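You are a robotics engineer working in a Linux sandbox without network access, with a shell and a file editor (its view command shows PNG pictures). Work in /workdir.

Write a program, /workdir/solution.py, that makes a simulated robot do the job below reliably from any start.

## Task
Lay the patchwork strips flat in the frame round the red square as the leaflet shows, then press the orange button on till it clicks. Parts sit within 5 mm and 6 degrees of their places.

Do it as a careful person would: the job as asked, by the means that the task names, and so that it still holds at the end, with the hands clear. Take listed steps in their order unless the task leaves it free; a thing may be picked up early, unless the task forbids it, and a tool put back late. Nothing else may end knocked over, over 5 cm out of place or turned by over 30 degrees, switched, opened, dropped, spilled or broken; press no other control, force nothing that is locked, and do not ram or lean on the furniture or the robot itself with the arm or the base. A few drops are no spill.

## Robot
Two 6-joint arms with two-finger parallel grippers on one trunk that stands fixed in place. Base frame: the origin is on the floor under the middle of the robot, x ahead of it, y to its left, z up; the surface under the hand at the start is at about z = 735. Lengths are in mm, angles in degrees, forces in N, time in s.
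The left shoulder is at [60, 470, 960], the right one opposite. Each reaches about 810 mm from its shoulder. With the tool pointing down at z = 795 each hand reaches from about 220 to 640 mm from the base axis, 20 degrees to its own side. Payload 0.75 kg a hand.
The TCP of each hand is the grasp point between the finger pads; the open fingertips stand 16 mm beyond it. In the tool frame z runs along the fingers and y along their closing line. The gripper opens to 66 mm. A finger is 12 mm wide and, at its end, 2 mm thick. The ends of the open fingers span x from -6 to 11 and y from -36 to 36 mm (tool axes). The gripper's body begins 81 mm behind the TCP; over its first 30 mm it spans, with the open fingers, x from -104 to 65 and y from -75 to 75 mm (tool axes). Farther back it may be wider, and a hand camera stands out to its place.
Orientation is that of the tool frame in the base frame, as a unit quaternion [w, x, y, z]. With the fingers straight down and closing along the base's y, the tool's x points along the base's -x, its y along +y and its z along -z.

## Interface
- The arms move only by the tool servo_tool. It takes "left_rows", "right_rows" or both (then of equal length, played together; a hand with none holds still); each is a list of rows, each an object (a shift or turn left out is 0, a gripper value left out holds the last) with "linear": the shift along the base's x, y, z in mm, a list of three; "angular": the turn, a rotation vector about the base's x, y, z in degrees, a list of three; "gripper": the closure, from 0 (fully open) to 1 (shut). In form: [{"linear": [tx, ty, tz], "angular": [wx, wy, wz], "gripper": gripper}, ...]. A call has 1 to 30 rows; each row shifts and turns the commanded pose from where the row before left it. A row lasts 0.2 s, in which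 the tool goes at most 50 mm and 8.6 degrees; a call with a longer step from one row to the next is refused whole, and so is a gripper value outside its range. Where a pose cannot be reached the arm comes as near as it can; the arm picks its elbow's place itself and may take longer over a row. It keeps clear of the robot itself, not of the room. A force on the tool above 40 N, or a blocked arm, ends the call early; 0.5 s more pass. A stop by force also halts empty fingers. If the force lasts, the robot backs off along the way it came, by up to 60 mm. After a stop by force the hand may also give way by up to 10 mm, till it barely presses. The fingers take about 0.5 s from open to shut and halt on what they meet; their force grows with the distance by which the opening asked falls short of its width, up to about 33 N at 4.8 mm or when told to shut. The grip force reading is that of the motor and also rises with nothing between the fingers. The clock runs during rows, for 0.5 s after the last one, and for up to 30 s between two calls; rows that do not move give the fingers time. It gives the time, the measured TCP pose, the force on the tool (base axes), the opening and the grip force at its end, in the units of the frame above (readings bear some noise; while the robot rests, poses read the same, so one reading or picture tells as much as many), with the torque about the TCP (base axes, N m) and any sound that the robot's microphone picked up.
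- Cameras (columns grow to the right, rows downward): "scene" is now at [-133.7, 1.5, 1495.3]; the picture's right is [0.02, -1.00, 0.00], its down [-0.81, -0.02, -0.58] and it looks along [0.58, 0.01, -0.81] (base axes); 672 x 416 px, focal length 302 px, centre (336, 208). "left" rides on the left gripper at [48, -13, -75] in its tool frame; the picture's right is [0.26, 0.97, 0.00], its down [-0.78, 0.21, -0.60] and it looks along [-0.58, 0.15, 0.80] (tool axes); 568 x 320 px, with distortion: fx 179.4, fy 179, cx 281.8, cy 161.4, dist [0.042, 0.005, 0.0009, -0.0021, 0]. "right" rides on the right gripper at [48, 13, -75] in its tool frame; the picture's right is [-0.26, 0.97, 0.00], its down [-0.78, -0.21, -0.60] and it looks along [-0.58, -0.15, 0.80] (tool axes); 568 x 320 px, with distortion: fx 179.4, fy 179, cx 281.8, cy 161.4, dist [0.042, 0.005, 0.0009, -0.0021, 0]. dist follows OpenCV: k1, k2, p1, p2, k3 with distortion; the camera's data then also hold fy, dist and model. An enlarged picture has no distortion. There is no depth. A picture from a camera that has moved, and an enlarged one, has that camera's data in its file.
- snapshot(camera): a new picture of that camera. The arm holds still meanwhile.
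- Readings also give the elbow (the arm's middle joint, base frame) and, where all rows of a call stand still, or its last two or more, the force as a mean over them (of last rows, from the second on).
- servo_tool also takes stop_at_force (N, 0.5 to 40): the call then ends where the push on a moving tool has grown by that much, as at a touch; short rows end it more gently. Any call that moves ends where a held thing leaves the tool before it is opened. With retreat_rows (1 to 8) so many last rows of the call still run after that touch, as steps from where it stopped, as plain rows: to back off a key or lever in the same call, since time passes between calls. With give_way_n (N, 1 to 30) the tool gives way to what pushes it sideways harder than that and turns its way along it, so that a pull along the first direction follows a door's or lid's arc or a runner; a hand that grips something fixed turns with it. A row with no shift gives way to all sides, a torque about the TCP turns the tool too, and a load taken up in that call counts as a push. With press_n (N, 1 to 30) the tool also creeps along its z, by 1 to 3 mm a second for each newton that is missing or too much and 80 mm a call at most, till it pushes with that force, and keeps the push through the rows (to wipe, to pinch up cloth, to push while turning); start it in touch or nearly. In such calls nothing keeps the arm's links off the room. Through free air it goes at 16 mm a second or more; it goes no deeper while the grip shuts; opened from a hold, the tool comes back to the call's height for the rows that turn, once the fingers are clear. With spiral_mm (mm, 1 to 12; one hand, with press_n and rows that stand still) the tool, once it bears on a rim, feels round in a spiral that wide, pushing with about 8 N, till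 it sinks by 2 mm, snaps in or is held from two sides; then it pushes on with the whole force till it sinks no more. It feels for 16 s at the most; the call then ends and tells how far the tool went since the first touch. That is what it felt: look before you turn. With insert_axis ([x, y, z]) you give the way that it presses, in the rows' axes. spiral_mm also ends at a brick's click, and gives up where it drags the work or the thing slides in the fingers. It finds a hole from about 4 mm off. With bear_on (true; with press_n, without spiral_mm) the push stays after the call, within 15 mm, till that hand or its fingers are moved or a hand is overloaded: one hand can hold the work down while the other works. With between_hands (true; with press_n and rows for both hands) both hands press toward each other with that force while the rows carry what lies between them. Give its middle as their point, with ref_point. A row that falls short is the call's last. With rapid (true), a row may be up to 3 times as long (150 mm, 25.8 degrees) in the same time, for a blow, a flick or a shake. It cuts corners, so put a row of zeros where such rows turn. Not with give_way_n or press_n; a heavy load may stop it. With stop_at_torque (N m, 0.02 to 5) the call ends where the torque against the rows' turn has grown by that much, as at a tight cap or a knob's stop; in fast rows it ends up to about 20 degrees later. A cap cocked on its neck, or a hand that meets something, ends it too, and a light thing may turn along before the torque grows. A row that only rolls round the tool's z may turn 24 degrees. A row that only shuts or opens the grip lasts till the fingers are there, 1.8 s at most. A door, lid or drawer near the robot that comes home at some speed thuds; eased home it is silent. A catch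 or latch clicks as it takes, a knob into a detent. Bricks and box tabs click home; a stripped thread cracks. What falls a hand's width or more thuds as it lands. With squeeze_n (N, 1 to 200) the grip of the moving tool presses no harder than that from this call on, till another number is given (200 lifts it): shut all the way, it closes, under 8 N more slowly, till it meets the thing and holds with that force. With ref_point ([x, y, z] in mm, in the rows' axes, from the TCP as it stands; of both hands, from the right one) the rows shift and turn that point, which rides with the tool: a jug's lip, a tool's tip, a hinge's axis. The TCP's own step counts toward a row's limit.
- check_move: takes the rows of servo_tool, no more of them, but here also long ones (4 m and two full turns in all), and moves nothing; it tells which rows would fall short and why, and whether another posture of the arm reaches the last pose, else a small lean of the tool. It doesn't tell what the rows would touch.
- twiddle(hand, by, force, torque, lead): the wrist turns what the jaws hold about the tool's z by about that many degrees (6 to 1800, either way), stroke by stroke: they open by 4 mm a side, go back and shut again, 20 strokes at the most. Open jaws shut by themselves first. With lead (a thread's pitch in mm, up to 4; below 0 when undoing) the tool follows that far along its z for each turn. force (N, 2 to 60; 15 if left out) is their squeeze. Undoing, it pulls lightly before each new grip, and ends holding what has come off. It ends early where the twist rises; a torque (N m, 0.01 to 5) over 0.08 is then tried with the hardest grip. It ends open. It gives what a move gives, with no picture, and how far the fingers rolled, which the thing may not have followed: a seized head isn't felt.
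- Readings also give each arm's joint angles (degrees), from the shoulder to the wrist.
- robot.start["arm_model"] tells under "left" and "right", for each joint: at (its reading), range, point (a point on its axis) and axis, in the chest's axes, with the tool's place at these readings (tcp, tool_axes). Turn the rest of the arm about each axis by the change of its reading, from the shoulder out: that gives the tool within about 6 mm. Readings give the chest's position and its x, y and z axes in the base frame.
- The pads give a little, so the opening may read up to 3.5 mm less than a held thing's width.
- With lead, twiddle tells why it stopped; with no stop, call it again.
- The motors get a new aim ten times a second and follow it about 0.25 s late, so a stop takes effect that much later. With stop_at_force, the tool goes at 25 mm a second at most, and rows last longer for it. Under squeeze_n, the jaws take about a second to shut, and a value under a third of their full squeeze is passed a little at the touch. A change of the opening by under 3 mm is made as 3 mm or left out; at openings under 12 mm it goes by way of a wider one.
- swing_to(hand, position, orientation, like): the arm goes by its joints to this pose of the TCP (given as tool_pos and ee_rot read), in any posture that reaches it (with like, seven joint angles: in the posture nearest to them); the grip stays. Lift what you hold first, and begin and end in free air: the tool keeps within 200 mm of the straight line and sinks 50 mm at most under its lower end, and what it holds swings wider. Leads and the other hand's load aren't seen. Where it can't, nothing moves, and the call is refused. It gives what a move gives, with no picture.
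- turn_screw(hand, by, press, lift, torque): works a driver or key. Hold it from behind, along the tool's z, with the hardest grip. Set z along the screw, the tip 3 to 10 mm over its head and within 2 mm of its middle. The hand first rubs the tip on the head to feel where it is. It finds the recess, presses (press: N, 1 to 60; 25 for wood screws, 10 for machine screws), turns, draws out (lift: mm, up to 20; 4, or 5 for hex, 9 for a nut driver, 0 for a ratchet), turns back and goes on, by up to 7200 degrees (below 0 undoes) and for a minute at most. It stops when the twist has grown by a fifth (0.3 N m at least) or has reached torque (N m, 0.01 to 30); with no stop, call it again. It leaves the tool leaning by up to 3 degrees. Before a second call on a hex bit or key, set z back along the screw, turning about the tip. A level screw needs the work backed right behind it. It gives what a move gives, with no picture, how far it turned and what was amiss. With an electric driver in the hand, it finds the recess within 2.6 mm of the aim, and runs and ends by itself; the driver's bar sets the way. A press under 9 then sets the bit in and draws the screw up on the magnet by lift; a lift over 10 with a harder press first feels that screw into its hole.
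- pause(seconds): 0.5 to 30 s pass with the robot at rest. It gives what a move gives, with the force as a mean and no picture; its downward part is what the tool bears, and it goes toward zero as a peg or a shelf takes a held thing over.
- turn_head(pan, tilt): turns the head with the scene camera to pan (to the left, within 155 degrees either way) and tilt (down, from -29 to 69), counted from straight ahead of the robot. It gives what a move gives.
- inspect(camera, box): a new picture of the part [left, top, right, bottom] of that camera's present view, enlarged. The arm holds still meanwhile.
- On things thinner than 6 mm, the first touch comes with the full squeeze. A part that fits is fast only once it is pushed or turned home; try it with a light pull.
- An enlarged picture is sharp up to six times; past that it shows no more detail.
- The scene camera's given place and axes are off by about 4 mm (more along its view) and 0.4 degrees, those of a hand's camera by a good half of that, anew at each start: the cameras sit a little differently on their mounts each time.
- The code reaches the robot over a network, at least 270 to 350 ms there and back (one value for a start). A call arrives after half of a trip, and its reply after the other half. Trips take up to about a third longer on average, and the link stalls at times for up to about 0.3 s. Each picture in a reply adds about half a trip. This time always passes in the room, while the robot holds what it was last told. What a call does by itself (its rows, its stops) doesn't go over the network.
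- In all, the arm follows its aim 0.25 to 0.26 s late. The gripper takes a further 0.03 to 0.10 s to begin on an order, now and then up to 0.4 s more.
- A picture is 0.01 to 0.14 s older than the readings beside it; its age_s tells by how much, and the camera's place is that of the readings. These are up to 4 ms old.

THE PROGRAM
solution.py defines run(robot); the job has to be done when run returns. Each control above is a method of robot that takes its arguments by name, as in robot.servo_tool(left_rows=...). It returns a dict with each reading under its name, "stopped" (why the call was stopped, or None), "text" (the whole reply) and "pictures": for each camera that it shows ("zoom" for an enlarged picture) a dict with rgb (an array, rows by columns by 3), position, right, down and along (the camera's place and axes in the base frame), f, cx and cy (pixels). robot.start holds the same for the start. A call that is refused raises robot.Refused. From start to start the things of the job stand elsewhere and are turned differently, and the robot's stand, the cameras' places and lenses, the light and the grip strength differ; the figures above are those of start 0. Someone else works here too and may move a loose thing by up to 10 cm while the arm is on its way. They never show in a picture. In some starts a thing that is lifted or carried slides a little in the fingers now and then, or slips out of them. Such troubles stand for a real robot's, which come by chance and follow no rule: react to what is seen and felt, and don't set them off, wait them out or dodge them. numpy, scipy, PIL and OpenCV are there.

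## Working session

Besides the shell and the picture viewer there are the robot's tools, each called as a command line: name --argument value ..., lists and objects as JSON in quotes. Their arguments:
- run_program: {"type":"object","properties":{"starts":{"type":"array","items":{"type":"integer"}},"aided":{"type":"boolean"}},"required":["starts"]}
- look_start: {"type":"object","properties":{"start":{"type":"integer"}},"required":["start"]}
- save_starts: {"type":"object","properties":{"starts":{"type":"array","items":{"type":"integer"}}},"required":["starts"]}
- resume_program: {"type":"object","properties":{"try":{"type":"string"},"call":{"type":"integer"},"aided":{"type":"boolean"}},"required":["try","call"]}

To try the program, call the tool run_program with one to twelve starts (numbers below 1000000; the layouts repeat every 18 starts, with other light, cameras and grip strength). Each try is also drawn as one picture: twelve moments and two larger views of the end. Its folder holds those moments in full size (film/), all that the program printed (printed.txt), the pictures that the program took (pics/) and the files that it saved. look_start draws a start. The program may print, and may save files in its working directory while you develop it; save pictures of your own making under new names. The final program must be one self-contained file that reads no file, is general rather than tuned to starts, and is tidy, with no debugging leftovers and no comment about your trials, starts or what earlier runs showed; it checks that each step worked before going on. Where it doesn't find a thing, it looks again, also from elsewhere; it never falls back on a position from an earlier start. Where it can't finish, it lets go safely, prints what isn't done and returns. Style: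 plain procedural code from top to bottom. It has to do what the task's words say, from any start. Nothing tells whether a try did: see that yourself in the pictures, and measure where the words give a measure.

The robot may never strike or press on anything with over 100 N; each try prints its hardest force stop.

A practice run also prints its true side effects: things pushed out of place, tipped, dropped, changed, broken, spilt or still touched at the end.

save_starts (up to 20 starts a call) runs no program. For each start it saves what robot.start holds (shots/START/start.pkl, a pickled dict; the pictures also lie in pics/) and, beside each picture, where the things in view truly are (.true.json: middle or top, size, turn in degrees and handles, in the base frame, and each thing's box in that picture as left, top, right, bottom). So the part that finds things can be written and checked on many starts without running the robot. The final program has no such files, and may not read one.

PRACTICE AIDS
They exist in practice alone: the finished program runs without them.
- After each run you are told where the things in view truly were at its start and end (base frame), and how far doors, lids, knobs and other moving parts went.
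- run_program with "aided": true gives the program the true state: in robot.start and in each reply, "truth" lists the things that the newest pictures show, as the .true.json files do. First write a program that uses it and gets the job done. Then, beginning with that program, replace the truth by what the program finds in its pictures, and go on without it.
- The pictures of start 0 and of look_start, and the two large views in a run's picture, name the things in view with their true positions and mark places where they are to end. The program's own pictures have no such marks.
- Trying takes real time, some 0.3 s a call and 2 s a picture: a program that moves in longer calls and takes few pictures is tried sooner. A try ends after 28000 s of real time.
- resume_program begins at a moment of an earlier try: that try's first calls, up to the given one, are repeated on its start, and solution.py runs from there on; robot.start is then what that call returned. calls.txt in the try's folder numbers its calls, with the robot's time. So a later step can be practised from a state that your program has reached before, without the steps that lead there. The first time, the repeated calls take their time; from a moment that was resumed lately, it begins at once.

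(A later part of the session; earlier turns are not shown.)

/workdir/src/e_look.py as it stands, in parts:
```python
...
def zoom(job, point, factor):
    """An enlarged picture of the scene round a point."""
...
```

run_program --starts '[4,7,9,11,14,15,18,19,21,24,28,29]' --aided true

```text
start 4: the program ran to its end; ended at 1844 s after 907 calls; force stops 0; side effects: none; picture: runs/026_start4/film.png
truly, at the start (base frame, mm): patchwork frame middle [510.0, -10.0, 755.0], turned -90.0 degrees; red centre square middle [309.0, -59.0, 749.0], turned -18.0 degrees; yellow patchwork strip middle [342.0, 115.0, 749.0], turned -7.0 degrees; pink patchwork strip middle [382.0, -196.0, 749.0], turned -67.0 degrees; teal patchwork strip middle [441.0, 434.0, 748.0], turned 102.0 degrees; blue patchwork strip middle [608.0, 180.0, 749.0], turned -88.0 degrees; cream patchwork strip middle [353.0, -431.0, 749.0], turned -115.0 degrees; yellow patchwork strip middle [346.0, 401.0, 749.0], turned -144.0 degrees; green patchwork strip middle [518.0, -364.0, 749.0], turned -93.0 degrees; purple patchwork strip middle [513.0, -220.0, 749.0], turned -88.0 degrees; pink patchwork strip middle [352.0, 200.0, 749.0], turned -90.0 degrees; white patchwork strip middle [311.0, -195.0, 749.0], turned 107.0 degrees; blue patchwork strip middle [612.0, 324.0, 749.0], turned -90.0 degrees; teal patchwork strip middle [550.0, 244.0, 749.0], turned 77.0 degrees; yellow patchwork strip middle [434.0, -334.0, 749.0], turned -89.0 degrees; cream patchwork strip middle [538.0, 446.0, 748.0], turned 86.0 degrees
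truly, at the end (base frame, mm): patchwork frame middle [503.0, -2.0, 755.0], turned -90.0 degrees; red centre square middle [503.0, -2.0, 756.0], turned -180.0 degrees; yellow patchwork strip middle [533.0, -2.0, 756.0], turned -90.0 degrees; pink patchwork strip middle [512.0, -32.0, 756.0], turned 0.0 degrees; teal patchwork strip middle [472.0, -12.0, 756.0], turned -90.0 degrees; blue patchwork strip middle [502.0, 28.0, 756.0], turned 0.0 degrees; cream patchwork strip middle [552.0, -3.0, 756.0], turned 90.0 degrees; yellow patchwork strip middle [512.0, -52.0, 756.0], turned 0.0 degrees; green patchwork strip middle [452.0, -12.0, 756.0], turned -90.0 degrees; purple patchwork strip middle [502.0, 48.0, 756.0], turned -180.0 degrees; pink patchwork strip middle [572.0, -3.0, 756.0], turned 90.0 degrees; white patchwork strip middle [513.0, -72.0, 756.0], turned 180.0 degrees; blue patchwork strip middle [433.0, -13.0, 756.0], turned -90.0 degrees; teal patchwork strip middle [502.0, 68.0, 756.0], turned -180.0 degrees; yellow patchwork strip middle [592.0, -3.0, 756.0], turned 90.0 degrees; cream patchwork strip middle [513.0, -92.0, 756.0], turned 0.0 degrees
Done: the strips lie in the frame and the button has clicked on.
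calls 907 real 2275 cpu 255

start 7: the program ran to its end; ended at 1783 s after 860 calls; force stops 0; side effects: none; picture: runs/026_start7/film.png
truly, at the start (base frame, mm): patchwork frame middle [510.0, -10.0, 755.0], turned -90.0 degrees; red centre square middle [346.0, -97.0, 749.0], turned 176.0 degrees; yellow patchwork strip middle [351.0, -13.0, 749.0], turned -25.0 degrees; pink patchwork strip middle [472.0, -383.0, 749.0], turned 49.0 degrees; teal patchwork strip middle [469.0, 392.0, 749.0], turned 84.0 degrees; blue patchwork strip middle [612.0, 203.0, 749.0], turned -3.0 degrees; cream patchwork strip middle [508.0, -466.0, 747.0], turned 59.0 degrees; yellow patchwork strip middle [326.0, 400.0, 749.0], turned -48.0 degrees; green patchwork strip middle [586.0, -386.0, 749.0], turned -174.0 degrees; purple patchwork strip middle [520.0, -275.0, 749.0], turned 75.0 degrees; pink patchwork strip middle [344.0, 145.0, 749.0], turned 94.0 degrees; white patchwork strip middle [326.0, -206.0, 749.0], turned 96.0 degrees; blue patchwork strip middle [678.0, 353.0, 745.0], turned -95.0 degrees; teal patchwork strip middle [546.0, 220.0, 749.0], turned -90.0 degrees; yellow patchwork strip middle [378.0, -219.0, 749.0], turned -93.0 degrees; cream patchwork strip middle [492.0, 254.0, 749.0], turned 101.0 degrees
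truly, at the end (base frame, mm): patchwork frame middle [505.0, -13.0, 755.0], turned -90.0 degrees; red centre square middle [504.0, -13.0, 756.0], turned 0.0 degrees; yellow patchwork strip middle [534.0, -13.0, 756.0], turned 90.0 degrees; pink patchwork strip middle [513.0, -43.0, 756.0], turned 180.0 degrees; teal patchwork strip middle [474.0, -23.0, 756.0], turned 90.0 degrees; blue patchwork strip middle [504.0, 17.0, 756.0], turned 0.0 degrees; cream patchwork strip middle [554.0, -13.0, 756.0], turned 90.0 degrees; yellow patchwork strip middle [513.0, -63.0, 756.0], turned 180.0 degrees; green patchwork strip middle [454.0, -22.0, 756.0], turned -90.0 degrees; purple patchwork strip middle [504.0, 37.0, 756.0], turned 0.0 degrees; pink patchwork strip middle [573.0, -13.0, 756.0], turned -90.0 degrees; white patchwork strip middle [514.0, -83.0, 756.0], turned 180.0 degrees; blue patchwork strip middle [434.0, -22.0, 756.0], turned -90.0 degrees; teal patchwork strip middle [504.0, 57.0, 756.0], turned 0.0 degrees; yellow patchwork strip middle [593.0, -14.0, 756.0], turned -90.0 degrees; cream patchwork strip middle [514.0, -103.0, 756.0], turned 0.0 degrees
Looking again: the blue 140 mm strip lies otherwise than it seemed
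Looking again: the green 200 mm strip lies otherwise than it seemed
Done: the strips lie in the frame and the button has clicked on.
calls 860 real 2197 cpu 258

start 9: the program ran to its end; ended at 1803 s after 874 calls; force stops 0; side effects: none; picture: runs/026_start9/film.png
truly, at the start (base frame, mm): patchwork frame middle [560.0, -10.0, 755.0], turned -90.0 degrees; red centre square middle [368.0, -11.0, 749.0], turned 5.0 degrees; yellow patchwork strip middle [353.0, 66.0, 749.0], turned -127.0 degrees; pink patchwork strip middle [527.0, -185.0, 749.0], turned 109.0 degrees; teal patchwork strip middle [655.0, 446.0, 743.0], turned 176.0 degrees; blue patchwork strip middle [658.0, 180.0, 749.0], turned -88.0 degrees; cream patchwork strip middle [423.0, -420.0, 749.0], turned 80.0 degrees; yellow patchwork strip middle [376.0, 337.0, 749.0], turned 91.0 degrees; green patchwork strip middle [592.0, -459.0, 748.0], turned 21.0 degrees; purple patchwork strip middle [624.0, -388.0, 749.0], turned -166.0 degrees; pink patchwork strip middle [353.0, 164.0, 749.0], turned 87.0 degrees; white patchwork strip middle [397.0, -278.0, 749.0], turned -60.0 degrees; blue patchwork strip middle [712.0, 349.0, 748.0], turned -179.0 degrees; teal patchwork strip middle [687.0, 263.0, 749.0], turned -170.0 degrees; yellow patchwork strip middle [484.0, -334.0, 749.0], turned -89.0 degrees; cream patchwork strip middle [537.0, 304.0, 749.0], turned -89.0 degrees
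truly, at the end (base frame, mm): patchwork frame middle [555.0, -6.0, 755.0], turned -90.0 degrees; red centre square middle [555.0, -6.0, 756.0], turned -90.0 degrees; yellow patchwork strip middle [584.0, -6.0, 756.0], turned -90.0 degrees; pink patchwork strip middle [563.0, -36.0, 756.0], turned 0.0 degrees; teal patchwork strip middle [524.0, -15.0, 756.0], turned 90.0 degrees; blue patchwork strip middle [554.0, 24.0, 756.0], turned 0.0 degrees; cream patchwork strip middle [604.0, -6.0, 756.0], turned -90.0 degrees; yellow patchwork strip middle [564.0, -56.0, 756.0], turned 0.0 degrees; green patchwork strip middle [504.0, -15.0, 756.0], turned -90.0 degrees; purple patchwork strip middle [554.0, 45.0, 756.0], turned -180.0 degrees; pink patchwork strip middle [624.0, -6.0, 756.0], turned 90.0 degrees; white patchwork strip middle [564.0, -76.0, 756.0], turned -1.0 degrees; blue patchwork strip middle [484.0, -15.0, 756.0], turned 90.0 degrees; teal patchwork strip middle [554.0, 64.0, 756.0], turned -180.0 degrees; yellow patchwork strip middle [644.0, -6.0, 756.0], turned 90.0 degrees; cream patchwork strip middle [565.0, -96.0, 756.0], turned 180.0 degrees
Looking again: the yellow 100 mm strip lies otherwise than it seemed
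Looking again: the purple 120 mm strip is not where it should be
Done: the strips lie in the frame and the button has clicked on.
calls 874 real 2219 cpu 248

start 11: the program ran to its end; ended at 1787 s after 876 calls; force stops 0; side effects: none; picture: runs/026_start11/film.png
truly, at the start (base frame, mm): patchwork frame middle [565.0, -120.0, 755.0], turned -89.0 degrees; red centre square middle [411.0, -235.0, 749.0], turned 9.0 degrees; yellow patchwork strip middle [522.0, 135.0, 749.0], turned -54.0 degrees; pink patchwork strip middle [480.0, -291.0, 749.0], turned 139.0 degrees; teal patchwork strip middle [611.0, 269.0, 749.0], turned 130.0 degrees; blue patchwork strip middle [646.0, 63.0, 749.0], turned 114.0 degrees; cream patchwork strip middle [625.0, -504.0, 749.0], turned 107.0 degrees; yellow patchwork strip middle [350.0, 168.0, 749.0], turned -82.0 degrees; green patchwork strip middle [365.0, -450.0, 749.0], turned 96.0 degrees; purple patchwork strip middle [571.0, -330.0, 749.0], turned -87.0 degrees; pink patchwork strip middle [412.0, 72.0, 749.0], turned -90.0 degrees; white patchwork strip middle [416.0, -342.0, 749.0], turned -89.0 degrees; blue patchwork strip middle [687.0, 220.0, 749.0], turned 110.0 degrees; teal patchwork strip middle [598.0, 110.0, 749.0], turned -89.0 degrees; yellow patchwork strip middle [493.0, -445.0, 749.0], turned -88.0 degrees; cream patchwork strip middle [575.0, 348.0, 743.0], turned 177.0 degrees
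truly, at the end (base frame, mm): patchwork frame middle [558.0, -110.0, 755.0], turned -89.0 degrees; red centre square middle [558.0, -110.0, 756.0], turned -179.0 degrees; yellow patchwork strip middle [588.0, -109.0, 756.0], turned 91.0 degrees; pink patchwork strip middle [567.0, -140.0, 756.0], turned -179.0 degrees; teal patchwork strip middle [527.0, -120.0, 756.0], turned 91.0 degrees; blue patchwork strip middle [556.0, -80.0, 756.0], turned -179.0 degrees; cream patchwork strip middle [607.0, -110.0, 756.0], turned -89.0 degrees; yellow patchwork strip middle [568.0, -160.0, 756.0], turned -180.0 degrees; green patchwork strip middle [507.0, -121.0, 756.0], turned 91.0 degrees; purple patchwork strip middle [556.0, -60.0, 756.0], turned -179.0 degrees; pink patchwork strip middle [627.0, -109.0, 756.0], turned -89.0 degrees; white patchwork strip middle [568.0, -180.0, 756.0], turned 1.0 degrees; blue patchwork strip middle [488.0, -121.0, 756.0], turned 91.0 degrees; teal patchwork strip middle [557.0, -40.0, 756.0], turned 1.0 degrees; yellow patchwork strip middle [647.0, -109.0, 756.0], turned 91.0 degrees; cream patchwork strip middle [569.0, -200.0, 756.0], turned 1.0 degrees
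Looking again: the yellow 100 mm strip lies otherwise than it seemed
Looking again: the cream 180 mm strip lies otherwise than it seemed
Done: the strips lie in the frame and the button has clicked on.
calls 876 real 2259 cpu 256

start 14: the program ran to its end; ended at 1616 s after 821 calls; force stops 0; side effects: none; picture: runs/026_start14/film.png
truly, at the start (base frame, mm): patchwork frame middle [510.0, -10.0, 755.0], turned -90.0 degrees; red centre square middle [333.0, -24.0, 749.0], turned -175.0 degrees; yellow patchwork strip middle [473.0, 176.0, 749.0], turned -48.0 degrees; pink patchwork strip middle [558.0, -425.0, 749.0], turned 79.0 degrees; teal patchwork strip middle [563.0, 424.0, 749.0], turned -101.0 degrees; blue patchwork strip middle [611.0, 165.0, 749.0], turned -59.0 degrees; cream patchwork strip middle [304.0, -214.0, 749.0], turned -80.0 degrees; yellow patchwork strip middle [445.0, 438.0, 748.0], turned -81.0 degrees; green patchwork strip middle [353.0, -462.0, 747.0], turned 27.0 degrees; purple patchwork strip middle [499.0, -197.0, 749.0], turned -63.0 degrees; pink patchwork strip middle [329.0, 220.0, 749.0], turned 85.0 degrees; white patchwork strip middle [358.0, -230.0, 749.0], turned -90.0 degrees; blue patchwork strip middle [612.0, 324.0, 749.0], turned -90.0 degrees; teal patchwork strip middle [546.0, 220.0, 749.0], turned -90.0 degrees; yellow patchwork strip middle [432.0, -372.0, 749.0], turned -176.0 degrees; cream patchwork strip middle [487.0, 304.0, 749.0], turned -89.0 degrees
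truly, at the end (base frame, mm): patchwork frame middle [505.0, 0.0, 755.0], turned -89.0 degrees; red centre square middle [505.0, 0.0, 756.0], turned 91.0 degrees; yellow patchwork strip middle [534.0, 1.0, 756.0], turned -89.0 degrees; pink patchwork strip middle [514.0, -30.0, 756.0], turned -179.0 degrees; teal patchwork strip middle [474.0, -10.0, 756.0], turned -89.0 degrees; blue patchwork strip middle [503.0, 30.0, 756.0], turned 1.0 degrees; cream patchwork strip middle [554.0, 1.0, 756.0], turned 91.0 degrees; yellow patchwork strip middle [515.0, -50.0, 756.0], turned 1.0 degrees; green patchwork strip middle [454.0, -11.0, 756.0], turned -89.0 degrees; purple patchwork strip middle [503.0, 50.0, 756.0], turned -179.0 degrees; pink patchwork strip middle [573.0, 1.0, 756.0], turned 91.0 degrees; white patchwork strip middle [516.0, -70.0, 756.0], turned 1.0 degrees; blue patchwork strip middle [434.0, -12.0, 756.0], turned -89.0 degrees; teal patchwork strip middle [502.0, 70.0, 756.0], turned 1.0 degrees; yellow patchwork strip middle [594.0, 2.0, 756.0], turned 91.0 degrees; cream patchwork strip middle [516.0, -90.0, 756.0], turned -179.0 degrees
Done: the strips lie in the frame and the button has clicked on.
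calls 821 real 1996 cpu 213

start 15: the program ran to its end; ended at 1620 s after 802 calls; force stops 0; side effects: none; picture: runs/026_start15/film.png
truly, at the start (base frame, mm): patchwork frame middle [510.0, -10.0, 755.0], turned -90.0 degrees; red centre square middle [304.0, -107.0, 749.0], turned 35.0 degrees; yellow patchwork strip middle [335.0, 48.0, 749.0], turned 2.0 degrees; pink patchwork strip middle [435.0, -190.0, 749.0], turned -90.0 degrees; teal patchwork strip middle [423.0, 409.0, 749.0], turned 121.0 degrees; blue patchwork strip middle [608.0, 180.0, 749.0], turned -88.0 degrees; cream patchwork strip middle [320.0, -400.0, 749.0], turned -63.0 degrees; yellow patchwork strip middle [296.0, 295.0, 749.0], turned 99.0 degrees; green patchwork strip middle [512.0, -400.0, 749.0], turned 18.0 degrees; purple patchwork strip middle [513.0, -220.0, 749.0], turned -88.0 degrees; pink patchwork strip middle [342.0, 150.0, 749.0], turned -66.0 degrees; white patchwork strip middle [342.0, -286.0, 749.0], turned 132.0 degrees; blue patchwork strip middle [648.0, 306.0, 749.0], turned 111.0 degrees; teal patchwork strip middle [546.0, 220.0, 749.0], turned -90.0 degrees; yellow patchwork strip middle [430.0, -468.0, 743.0], turned 1.0 degrees; cream patchwork strip middle [487.0, 304.0, 749.0], turned -89.0 degrees
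truly, at the end (base frame, mm): patchwork frame middle [505.0, -3.0, 755.0], turned -90.0 degrees; red centre square middle [505.0, -3.0, 756.0], turned -90.0 degrees; yellow patchwork strip middle [535.0, -3.0, 756.0], turned -90.0 degrees; pink patchwork strip middle [513.0, -33.0, 756.0], turned 0.0 degrees; teal patchwork strip middle [474.0, -13.0, 756.0], turned -90.0 degrees; blue patchwork strip middle [504.0, 27.0, 756.0], turned 0.0 degrees; cream patchwork strip middle [554.0, -3.0, 756.0], turned 90.0 degrees; yellow patchwork strip middle [514.0, -53.0, 756.0], turned 0.0 degrees; green patchwork strip middle [454.0, -13.0, 756.0], turned -90.0 degrees; purple patchwork strip middle [504.0, 48.0, 756.0], turned -180.0 degrees; pink patchwork strip middle [574.0, -3.0, 756.0], turned -90.0 degrees; white patchwork strip middle [515.0, -73.0, 756.0], turned 180.0 degrees; blue patchwork strip middle [435.0, -13.0, 756.0], turned 90.0 degrees; teal patchwork strip middle [504.0, 67.0, 756.0], turned 0.0 degrees; yellow patchwork strip middle [594.0, -3.0, 756.0], turned -90.0 degrees; cream patchwork strip middle [515.0, -93.0, 756.0], turned 180.0 degrees
Looking again: the yellow 100 mm strip lies otherwise than it seemed
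Done: the strips lie in the frame and the button has clicked on.
calls 802 real 2068 cpu 227

start 18: the program ran to its end; ended at 1754 s after 878 calls; force stops 0; side effects: none; picture: runs/026_start18/film.png
truly, at the start (base frame, mm): patchwork frame middle [510.0, -10.0, 755.0], turned -90.0 degrees; red centre square middle [357.0, -85.0, 749.0], turned 89.0 degrees; yellow patchwork strip middle [349.0, -11.0, 749.0], turned -87.0 degrees; pink patchwork strip middle [303.0, -164.0, 749.0], turned 90.0 degrees; teal patchwork strip middle [623.0, 420.0, 749.0], turned -1.0 degrees; blue patchwork strip middle [658.0, 303.0, 749.0], turned 104.0 degrees; cream patchwork strip middle [312.0, -267.0, 749.0], turned -88.0 degrees; yellow patchwork strip middle [557.0, 375.0, 749.0], turned 99.0 degrees; green patchwork strip middle [508.0, -446.0, 749.0], turned 122.0 degrees; purple patchwork strip middle [513.0, -220.0, 749.0], turned -88.0 degrees; pink patchwork strip middle [430.0, 431.0, 749.0], turned -93.0 degrees; white patchwork strip middle [358.0, -230.0, 749.0], turned -90.0 degrees; blue patchwork strip middle [612.0, 324.0, 749.0], turned -90.0 degrees; teal patchwork strip middle [546.0, 220.0, 749.0], turned -90.0 degrees; yellow patchwork strip middle [425.0, -420.0, 749.0], turned 80.0 degrees; cream patchwork strip middle [487.0, 304.0, 749.0], turned -89.0 degrees
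truly, at the end (base frame, mm): patchwork frame middle [501.0, 1.0, 755.0], turned -90.0 degrees; red centre square middle [501.0, 1.0, 756.0], turned 0.0 degrees; yellow patchwork strip middle [531.0, 1.0, 756.0], turned 90.0 degrees; pink patchwork strip middle [509.0, -29.0, 756.0], turned 180.0 degrees; teal patchwork strip middle [470.0, -8.0, 756.0], turned -90.0 degrees; blue patchwork strip middle [500.0, 31.0, 756.0], turned 180.0 degrees; cream patchwork strip middle [550.0, 0.0, 756.0], turned 90.0 degrees; yellow patchwork strip middle [510.0, -49.0, 756.0], turned 180.0 degrees; green patchwork strip middle [450.0, -9.0, 756.0], turned -90.0 degrees; purple patchwork strip middle [500.0, 51.0, 756.0], turned 180.0 degrees; pink patchwork strip middle [570.0, 0.0, 756.0], turned -90.0 degrees; white patchwork strip middle [510.0, -69.0, 756.0], turned -1.0 degrees; blue patchwork strip middle [431.0, -9.0, 756.0], turned -90.0 degrees; teal patchwork strip middle [501.0, 71.0, 756.0], turned 0.0 degrees; yellow patchwork strip middle [590.0, 0.0, 756.0], turned -90.0 degrees; cream patchwork strip middle [510.0, -89.0, 756.0], turned 180.0 degrees
Looking again: the green 100 mm strip lies otherwise than it seemed
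Looking again: the purple 180 mm strip lies otherwise than it seemed
Done: the strips lie in the frame and the button has clicked on.
calls 878 real 2190 cpu 252

start 19: the program ran to its end; ended at 1759 s after 860 calls; force stops 0; side effects: none; picture: runs/026_start19/film.png
truly, at the start (base frame, mm): patchwork frame middle [510.0, -10.0, 755.0], turned -90.0 degrees; red centre square middle [321.0, -67.0, 749.0], turned -159.0 degrees; yellow patchwork strip middle [339.0, 205.0, 749.0], turned 16.0 degrees; pink patchwork strip middle [459.0, -171.0, 749.0], turned 125.0 degrees; teal patchwork strip middle [548.0, 364.0, 749.0], turned -92.0 degrees; blue patchwork strip middle [622.0, 167.0, 749.0], turned -153.0 degrees; cream patchwork strip middle [320.0, -342.0, 749.0], turned 159.0 degrees; yellow patchwork strip middle [380.0, 432.0, 749.0], turned -97.0 degrees; green patchwork strip middle [442.0, -386.0, 749.0], turned 104.0 degrees; purple patchwork strip middle [513.0, -220.0, 749.0], turned -88.0 degrees; pink patchwork strip middle [362.0, 298.0, 749.0], turned 97.0 degrees; white patchwork strip middle [324.0, -181.0, 749.0], turned 61.0 degrees; blue patchwork strip middle [589.0, 318.0, 749.0], turned -94.0 degrees; teal patchwork strip middle [664.0, 360.0, 748.0], turned 104.0 degrees; yellow patchwork strip middle [370.0, -466.0, 748.0], turned 106.0 degrees; cream patchwork strip middle [487.0, 304.0, 749.0], turned -89.0 degrees
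truly, at the end (base frame, mm): patchwork frame middle [507.0, -4.0, 755.0], turned -90.0 degrees; red centre square middle [506.0, -4.0, 756.0], turned 89.0 degrees; yellow patchwork strip middle [536.0, -5.0, 756.0], turned 89.0 degrees; pink patchwork strip middle [514.0, -35.0, 756.0], turned 179.0 degrees; teal patchwork strip middle [475.0, -14.0, 756.0], turned -90.0 degrees; blue patchwork strip middle [505.0, 26.0, 756.0], turned 180.0 degrees; cream patchwork strip middle [555.0, -5.0, 756.0], turned 89.0 degrees; yellow patchwork strip middle [515.0, -54.0, 756.0], turned 179.0 degrees; green patchwork strip middle [455.0, -14.0, 756.0], turned -90.0 degrees; purple patchwork strip middle [506.0, 46.0, 756.0], turned 179.0 degrees; pink patchwork strip middle [575.0, -5.0, 756.0], turned -91.0 degrees; white patchwork strip middle [515.0, -74.0, 756.0], turned 179.0 degrees; blue patchwork strip middle [436.0, -14.0, 756.0], turned -90.0 degrees; teal patchwork strip middle [506.0, 65.0, 756.0], turned 179.0 degrees; yellow patchwork strip middle [595.0, -5.0, 756.0], turned 89.0 degrees; cream patchwork strip middle [515.0, -94.0, 756.0], turned 179.0 degrees
Looking again: the cream 80 mm strip lies otherwise than it seemed
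Done: the strips lie in the frame and the button has clicked on.
calls 860 real 2161 cpu 246

start 21: the program ran to its end; ended at 1804 s after 897 calls; force stops 0; side effects: none; picture: runs/026_start21/film.png
truly, at the start (base frame, mm): patchwork frame middle [510.0, -10.0, 755.0], turned -90.0 degrees; red centre square middle [343.0, -70.0, 749.0], turned -78.0 degrees; yellow patchwork strip middle [420.0, 203.0, 749.0], turned 0.0 degrees; pink patchwork strip middle [501.0, -317.0, 749.0], turned 164.0 degrees; teal patchwork strip middle [301.0, 387.0, 749.0], turned -104.0 degrees; blue patchwork strip middle [620.0, 155.0, 749.0], turned -135.0 degrees; cream patchwork strip middle [337.0, -471.0, 747.0], turned 63.0 degrees; yellow patchwork strip middle [440.0, 440.0, 748.0], turned -102.0 degrees; green patchwork strip middle [397.0, -412.0, 749.0], turned 93.0 degrees; purple patchwork strip middle [495.0, -203.0, 749.0], turned -93.0 degrees; pink patchwork strip middle [344.0, 149.0, 749.0], turned 102.0 degrees; white patchwork strip middle [341.0, -206.0, 749.0], turned -58.0 degrees; blue patchwork strip middle [612.0, 324.0, 749.0], turned -90.0 degrees; teal patchwork strip middle [546.0, 220.0, 749.0], turned -90.0 degrees; yellow patchwork strip middle [359.0, -322.0, 749.0], turned -180.0 degrees; cream patchwork strip middle [486.0, 304.0, 749.0], turned -89.0 degrees
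truly, at the end (base frame, mm): patchwork frame middle [505.0, -56.0, 755.0], turned -89.0 degrees; red centre square middle [504.0, -56.0, 756.0], turned -179.0 degrees; yellow patchwork strip middle [534.0, -56.0, 756.0], turned 91.0 degrees; pink patchwork strip middle [513.0, -86.0, 756.0], turned -179.0 degrees; teal patchwork strip middle [473.0, -67.0, 756.0], turned 91.0 degrees; blue patchwork strip middle [502.0, -27.0, 756.0], turned 1.0 degrees; cream patchwork strip middle [553.0, -55.0, 756.0], turned -89.0 degrees; yellow patchwork strip middle [514.0, -106.0, 756.0], turned 1.0 degrees; green patchwork strip middle [454.0, -67.0, 756.0], turned -89.0 degrees; purple patchwork strip middle [502.0, -6.0, 756.0], turned -179.0 degrees; pink patchwork strip middle [573.0, -55.0, 756.0], turned 91.0 degrees; white patchwork strip middle [515.0, -126.0, 756.0], turned 1.0 degrees; blue patchwork strip middle [434.0, -68.0, 756.0], turned -89.0 degrees; teal patchwork strip middle [503.0, 14.0, 756.0], turned 2.0 degrees; yellow patchwork strip middle [593.0, -55.0, 756.0], turned 91.0 degrees; cream patchwork strip middle [516.0, -146.0, 756.0], turned 1.0 degrees
Looking again: the frame is not where it was
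Done: the strips lie in the frame and the button has clicked on.
calls 897 real 2312 cpu 264

start 24: the program ran to its end; ended at 1858 s after 896 calls; force stops 0; side effects: none; picture: runs/026_start24/film.png
truly, at the start (base frame, mm): patchwork frame middle [517.0, -45.0, 755.0], turned -90.0 degrees; red centre square middle [348.0, -139.0, 749.0], turned -104.0 degrees; yellow patchwork strip middle [322.0, 206.0, 749.0], turned -103.0 degrees; pink patchwork strip middle [429.0, -210.0, 749.0], turned -50.0 degrees; teal patchwork strip middle [547.0, 366.0, 749.0], turned -158.0 degrees; blue patchwork strip middle [625.0, 156.0, 749.0], turned 168.0 degrees; cream patchwork strip middle [318.0, -431.0, 749.0], turned -24.0 degrees; yellow patchwork strip middle [398.0, 349.0, 749.0], turned 13.0 degrees; green patchwork strip middle [508.0, -463.0, 749.0], turned 143.0 degrees; purple patchwork strip middle [481.0, -262.0, 749.0], turned -93.0 degrees; pink patchwork strip middle [478.0, 303.0, 749.0], turned 92.0 degrees; white patchwork strip middle [364.0, -265.0, 749.0], turned -90.0 degrees; blue patchwork strip middle [647.0, 287.0, 749.0], turned -157.0 degrees; teal patchwork strip middle [554.0, 184.0, 749.0], turned -90.0 degrees; yellow patchwork strip middle [440.0, -369.0, 749.0], turned -89.0 degrees; cream patchwork strip middle [372.0, 488.0, 743.0], turned -139.0 degrees
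truly, at the end (base frame, mm): patchwork frame middle [506.0, -36.0, 755.0], turned -90.0 degrees; red centre square middle [506.0, -36.0, 756.0], turned 90.0 degrees; yellow patchwork strip middle [536.0, -37.0, 756.0], turned -90.0 degrees; pink patchwork strip middle [515.0, -67.0, 756.0], turned 0.0 degrees; teal patchwork strip middle [475.0, -48.0, 756.0], turned 90.0 degrees; blue patchwork strip middle [505.0, -7.0, 756.0], turned -180.0 degrees; cream patchwork strip middle [555.0, -37.0, 756.0], turned -90.0 degrees; yellow patchwork strip middle [515.0, -87.0, 756.0], turned 0.0 degrees; green patchwork strip middle [455.0, -48.0, 756.0], turned -90.0 degrees; purple patchwork strip middle [505.0, 13.0, 756.0], turned 1.0 degrees; pink patchwork strip middle [575.0, -36.0, 756.0], turned 90.0 degrees; white patchwork strip middle [516.0, -107.0, 756.0], turned 0.0 degrees; blue patchwork strip middle [436.0, -47.0, 756.0], turned 90.0 degrees; teal patchwork strip middle [505.0, 33.0, 756.0], turned 1.0 degrees; yellow patchwork strip middle [595.0, -36.0, 756.0], turned 90.0 degrees; cream patchwork strip middle [516.0, -126.0, 756.0], turned 0.0 degrees
Looking again: the blue 80 mm strip lies otherwise than it seemed
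Looking again: the yellow 100 mm strip lies otherwise than it seemed
Looking again: the white 140 mm strip is not where it should be
Looking again: the cream 180 mm strip lies otherwise than it seemed
Done: the strips lie in the frame and the button has clicked on.
calls 896 real 2291 cpu 255

start 28: the program ran to its end; ended at 2152 s after 1054 calls; force stops 0; side effects: none; picture: runs/026_start28/film.png
truly, at the start (base frame, mm): patchwork frame middle [507.0, -49.0, 755.0], turned -90.0 degrees; red centre square middle [318.0, -136.0, 749.0], turned 17.0 degrees; yellow patchwork strip middle [393.0, 199.0, 749.0], turned 59.0 degrees; pink patchwork strip middle [575.0, -430.0, 749.0], turned -149.0 degrees; teal patchwork strip middle [431.0, 376.0, 749.0], turned 78.0 degrees; blue patchwork strip middle [660.0, 206.0, 748.0], turned -171.0 degrees; cream patchwork strip middle [324.0, -386.0, 749.0], turned -155.0 degrees; yellow patchwork strip middle [330.0, 331.0, 749.0], turned 141.0 degrees; green patchwork strip middle [467.0, -507.0, 745.0], turned 175.0 degrees; purple patchwork strip middle [510.0, -259.0, 749.0], turned -88.0 degrees; pink patchwork strip middle [329.0, 181.0, 749.0], turned -67.0 degrees; white patchwork strip middle [351.0, -228.0, 749.0], turned 32.0 degrees; blue patchwork strip middle [661.0, 272.0, 748.0], turned -9.0 degrees; teal patchwork strip middle [543.0, 181.0, 749.0], turned -90.0 degrees; yellow patchwork strip middle [430.0, -373.0, 749.0], turned -89.0 degrees; cream patchwork strip middle [484.0, 265.0, 749.0], turned -89.0 degrees
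truly, at the end (base frame, mm): patchwork frame middle [500.0, -41.0, 755.0], turned -91.0 degrees; red centre square middle [499.0, -41.0, 756.0], turned 179.0 degrees; yellow patchwork strip middle [529.0, -41.0, 756.0], turned 89.0 degrees; pink patchwork strip middle [507.0, -71.0, 756.0], turned -1.0 degrees; teal patchwork strip middle [468.0, -50.0, 756.0], turned 89.0 degrees; blue patchwork strip middle [498.0, -11.0, 756.0], turned 179.0 degrees; cream patchwork strip middle [548.0, -42.0, 756.0], turned 89.0 degrees; yellow patchwork strip middle [508.0, -91.0, 756.0], turned 179.0 degrees; green patchwork strip middle [448.0, -50.0, 756.0], turned 89.0 degrees; purple patchwork strip middle [499.0, 9.0, 756.0], turned -1.0 degrees; pink patchwork strip middle [568.0, -43.0, 756.0], turned 89.0 degrees; white patchwork strip middle [508.0, -111.0, 756.0], turned 179.0 degrees; blue patchwork strip middle [429.0, -50.0, 756.0], turned -91.0 degrees; teal patchwork strip middle [500.0, 29.0, 756.0], turned -1.0 degrees; yellow patchwork strip middle [588.0, -43.0, 756.0], turned 89.0 degrees; cream patchwork strip middle [508.0, -131.0, 756.0], turned -1.0 degrees
Looking again: the green 100 mm strip lies otherwise than it seemed
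Looking again: the table does not look as it did
Looking again: the green 100 mm strip lies otherwise than it seemed
Looking again: the hand does not get where it should
Looking again: the green 100 mm strip lies otherwise than it seemed
Done: the strips lie in the frame and the button has clicked on.
calls 1054 real 2590 cpu 305

start 29: the program ran to its end; ended at 1740 s after 864 calls; force stops 0; side effects: none; picture: runs/026_start29/film.png
truly, at the start (base frame, mm): patchwork frame middle [565.0, -120.0, 755.0], turned -89.0 degrees; red centre square middle [410.0, -235.0, 749.0], turned 9.0 degrees; yellow patchwork strip middle [522.0, 135.0, 749.0], turned -54.0 degrees; pink patchwork strip middle [480.0, -291.0, 749.0], turned 139.0 degrees; teal patchwork strip middle [611.0, 269.0, 749.0], turned 130.0 degrees; blue patchwork strip middle [646.0, 63.0, 749.0], turned 114.0 degrees; cream patchwork strip middle [625.0, -505.0, 749.0], turned 107.0 degrees; yellow patchwork strip middle [350.0, 167.0, 749.0], turned -82.0 degrees; green patchwork strip middle [365.0, -450.0, 749.0], turned 96.0 degrees; purple patchwork strip middle [571.0, -330.0, 749.0], turned -87.0 degrees; pink patchwork strip middle [412.0, 71.0, 749.0], turned -90.0 degrees; white patchwork strip middle [416.0, -343.0, 749.0], turned -89.0 degrees; blue patchwork strip middle [687.0, 219.0, 749.0], turned 110.0 degrees; teal patchwork strip middle [598.0, 110.0, 749.0], turned -89.0 degrees; yellow patchwork strip middle [493.0, -446.0, 749.0], turned -88.0 degrees; cream patchwork strip middle [575.0, 348.0, 743.0], turned 177.0 degrees
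truly, at the end (base frame, mm): patchwork frame middle [556.0, -115.0, 755.0], turned -90.0 degrees; red centre square middle [555.0, -115.0, 756.0], turned 180.0 degrees; yellow patchwork strip middle [585.0, -115.0, 756.0], turned -90.0 degrees; pink patchwork strip middle [564.0, -145.0, 756.0], turned 180.0 degrees; teal patchwork strip middle [524.0, -124.0, 756.0], turned 90.0 degrees; blue patchwork strip middle [554.0, -84.0, 756.0], turned 180.0 degrees; cream patchwork strip middle [604.0, -114.0, 756.0], turned -90.0 degrees; yellow patchwork strip middle [564.0, -164.0, 756.0], turned 180.0 degrees; green patchwork strip middle [504.0, -124.0, 756.0], turned 90.0 degrees; purple patchwork strip middle [555.0, -64.0, 756.0], turned 0.0 degrees; pink patchwork strip middle [624.0, -115.0, 756.0], turned -90.0 degrees; white patchwork strip middle [564.0, -185.0, 756.0], turned 0.0 degrees; blue patchwork strip middle [485.0, -125.0, 756.0], turned 90.0 degrees; teal patchwork strip middle [555.0, -45.0, 756.0], turned 0.0 degrees; yellow patchwork strip middle [644.0, -115.0, 756.0], turned 90.0 degrees; cream patchwork strip middle [565.0, -205.0, 756.0], turned 0.0 degrees
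Looking again: the yellow 40 mm strip is not where it should be
Looking again: the yellow 100 mm strip lies otherwise than it seemed
Looking again: the table does not look as it did
Done: the strips lie in the frame and the button has clicked on.
calls 864 real 2253 cpu 254
```

```bash
cd /workdir && ls runs/026_start4 | grep -v "look\|round" ; ls runs/026_start4/film; ls runs/026_start4/pics | tail -4; cat > ends.py <<'E'
import sys,glob,cv2,numpy as np
ims=[]
for r in sorted(glob.glob(f'runs/{sys.argv[1]}_*'),key=lambda r:int(r.split('start')[1])):
    f=sorted(glob.glob(r+'/pics/*zoom.png'),key=lambda f:int(f.split('/')[-1].split('_')[0]))[-1]
    im=cv2.imread(f)[40:390,110:560]; im=(255*(im/255)**.8).astype(np.uint8)
    cv2.putText(im,r.split('start')[1],(4,22),0,.7,(0,255,255),2); ims.append(im)
while len(ims)%4: ims.append(0*ims[0])
cv2.imwrite('pics/m.png',np.vstack([np.hstack(ims[i:i+4]) for i in range(0,len(ims),4)]))
E
python3 ends.py 026
```

```text
calls.txt
cases.pkl
film
film.png
log.pkl
notes.txt
pics
printed.txt
solution.py
source.py
00_0s.png
01_63s.png
02_110s.png
03_197s.png
04_313s.png
05_433s.png
06_667s.png
07_867s.png
08_1070s.png
09_1317s.png
10_1539s.png
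11_1844s.png
968_zoom.json
968_zoom.png
969_zoom.json
969_zoom.png
```

View /workdir/pics/m.png

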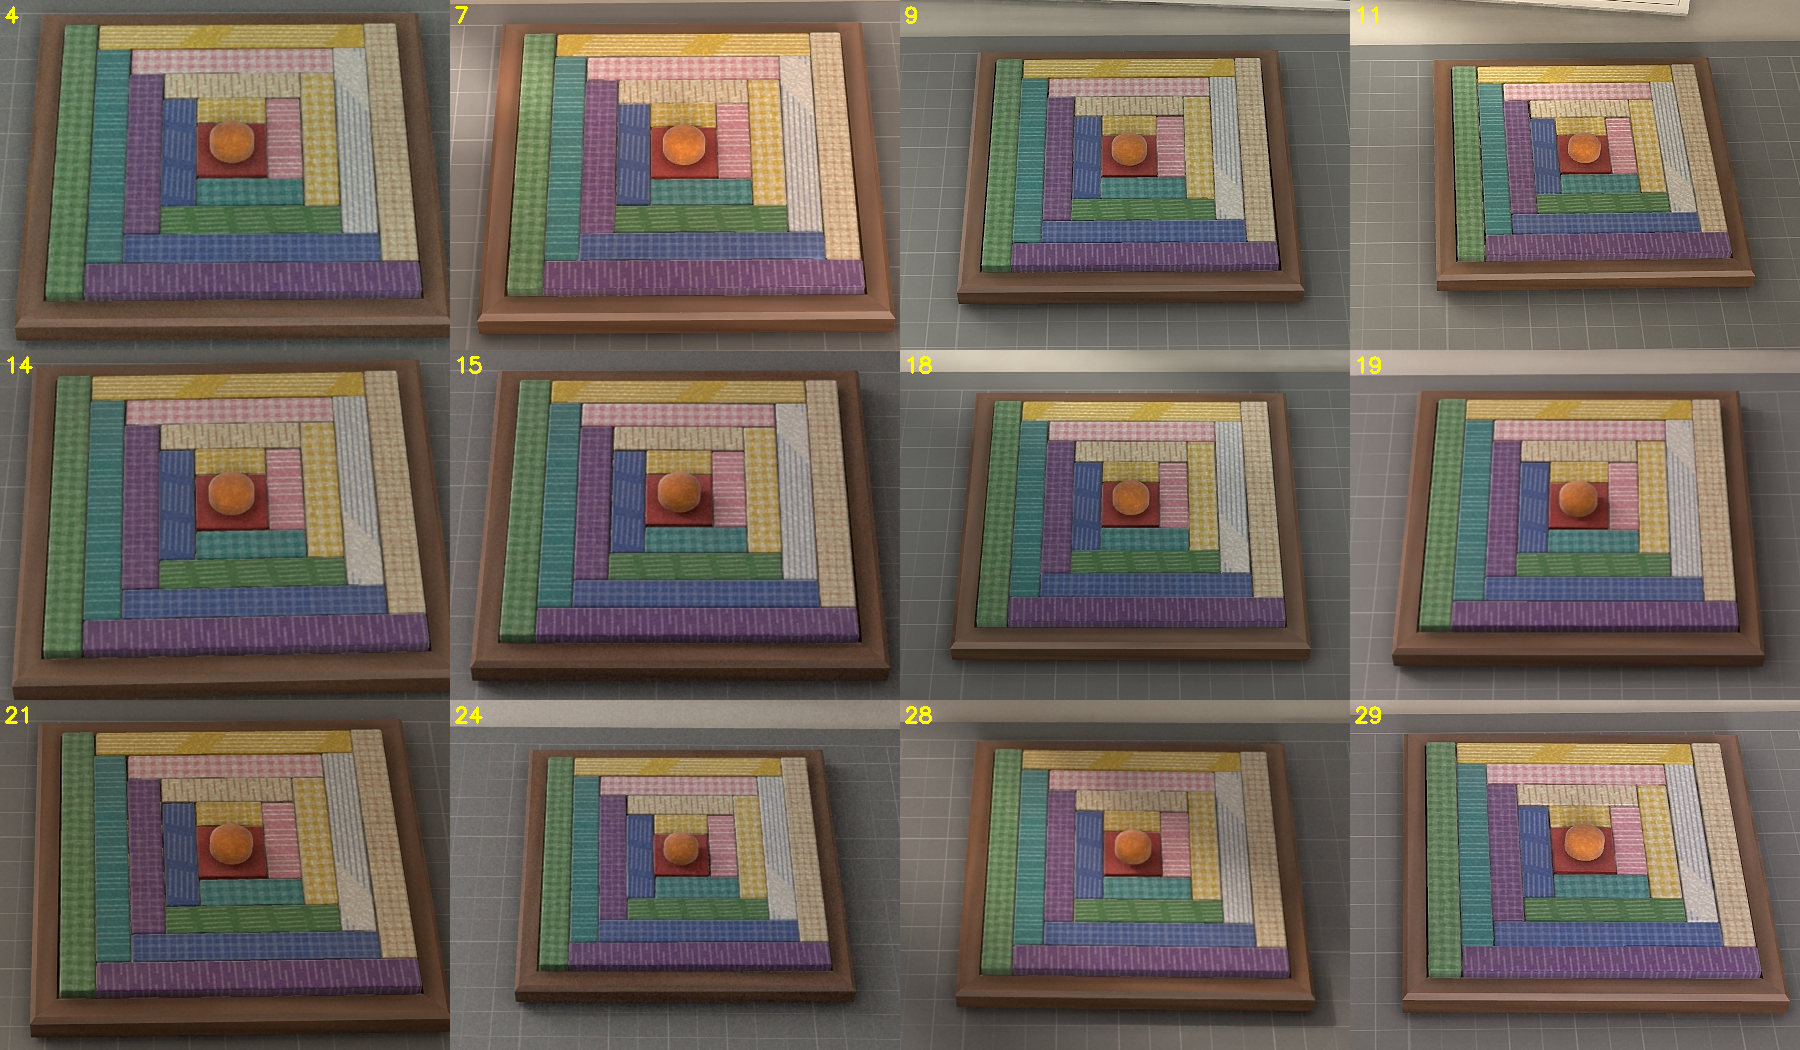

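```bash
cd /workdir && python3 - <<'E'
import glob,cv2,numpy as np
ims=[]
for s in (4,7,11,29):
    r=f'runs/026_start{s}'
    f=sorted(glob.glob(r+'/pics/*zoom.png'),key=lambda f:int(f.split('/')[-1].split('_')[0]))[-1]
    ims.append(cv2.resize(cv2.imread(f)[235:365,130:560],None,fx=2,fy=2,interpolation=cv2.INTER_CUBIC))
cv2.imwrite('pics/m.png',np.vstack([np.hstack(ims[:2]),np.hstack(ims[2:])]))
E
for s in 4 7 11 29; do echo $s; grep -E "purple 180" runs/026_start$s/notes.txt | grep -E "PLAN|AFTER" | cut -c1-150; done
```

```text
4
751 PLAN purple 180 mm strip right frame cost 0.21 direct 0.21 grip [ -7.5 180.   21. ] slant 0 roll 0 [321.6 -14.3]
778 AFTER purple 180 mm strip True [-0.1  1.3 -1.2  0. ] 0.86
7
725 PLAN purple 180 mm strip right frame cost 0.36 direct 0.36 grip [ -7.5 180.   21. ] slant 0 roll 0 [331.  -24.6]
751 AFTER purple 180 mm strip True [ 0.3  2.5 -2.4  0. ] 0.81
11
714 PLAN purple 180 mm strip right mat cost 4.12 direct inf grip [-29.   0. -35.] slant 0 roll 0 [ 624.3 -416.3]
736 AFTER purple 180 mm strip False True 0.72
741 PLAN purple 180 mm strip right frame cost -0.02 direct -0.02 grip [ -4.6 180.    7. ] slant 0 roll 0 [ 360.  -121.7]
769 AFTER purple 180 mm strip True [ 1.5  2.2 -2.2  0. ] 0.79
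29
713 PLAN purple 180 mm strip right mat cost 4.13 direct inf grip [-17.   0. -35.] slant 0 roll 0 [ 612.5 -457.4]
721 PLAN purple 180 mm strip right mat cost 4.1 direct inf grip [-17.   0. -35.] slant 0 roll 0 [ 620.1 -368.7]
742 AFTER purple 180 mm strip False True 0.88
747 PLAN purple 180 mm strip right frame cost 0.12 direct 0.12 grip [  7.4 180.    7. ] slant 0 roll 0 [ 359.4 -130.4]
778 AFTER purple 180 mm strip True [ 0.5  2.8 -2.8 -0. ] 0.88
```

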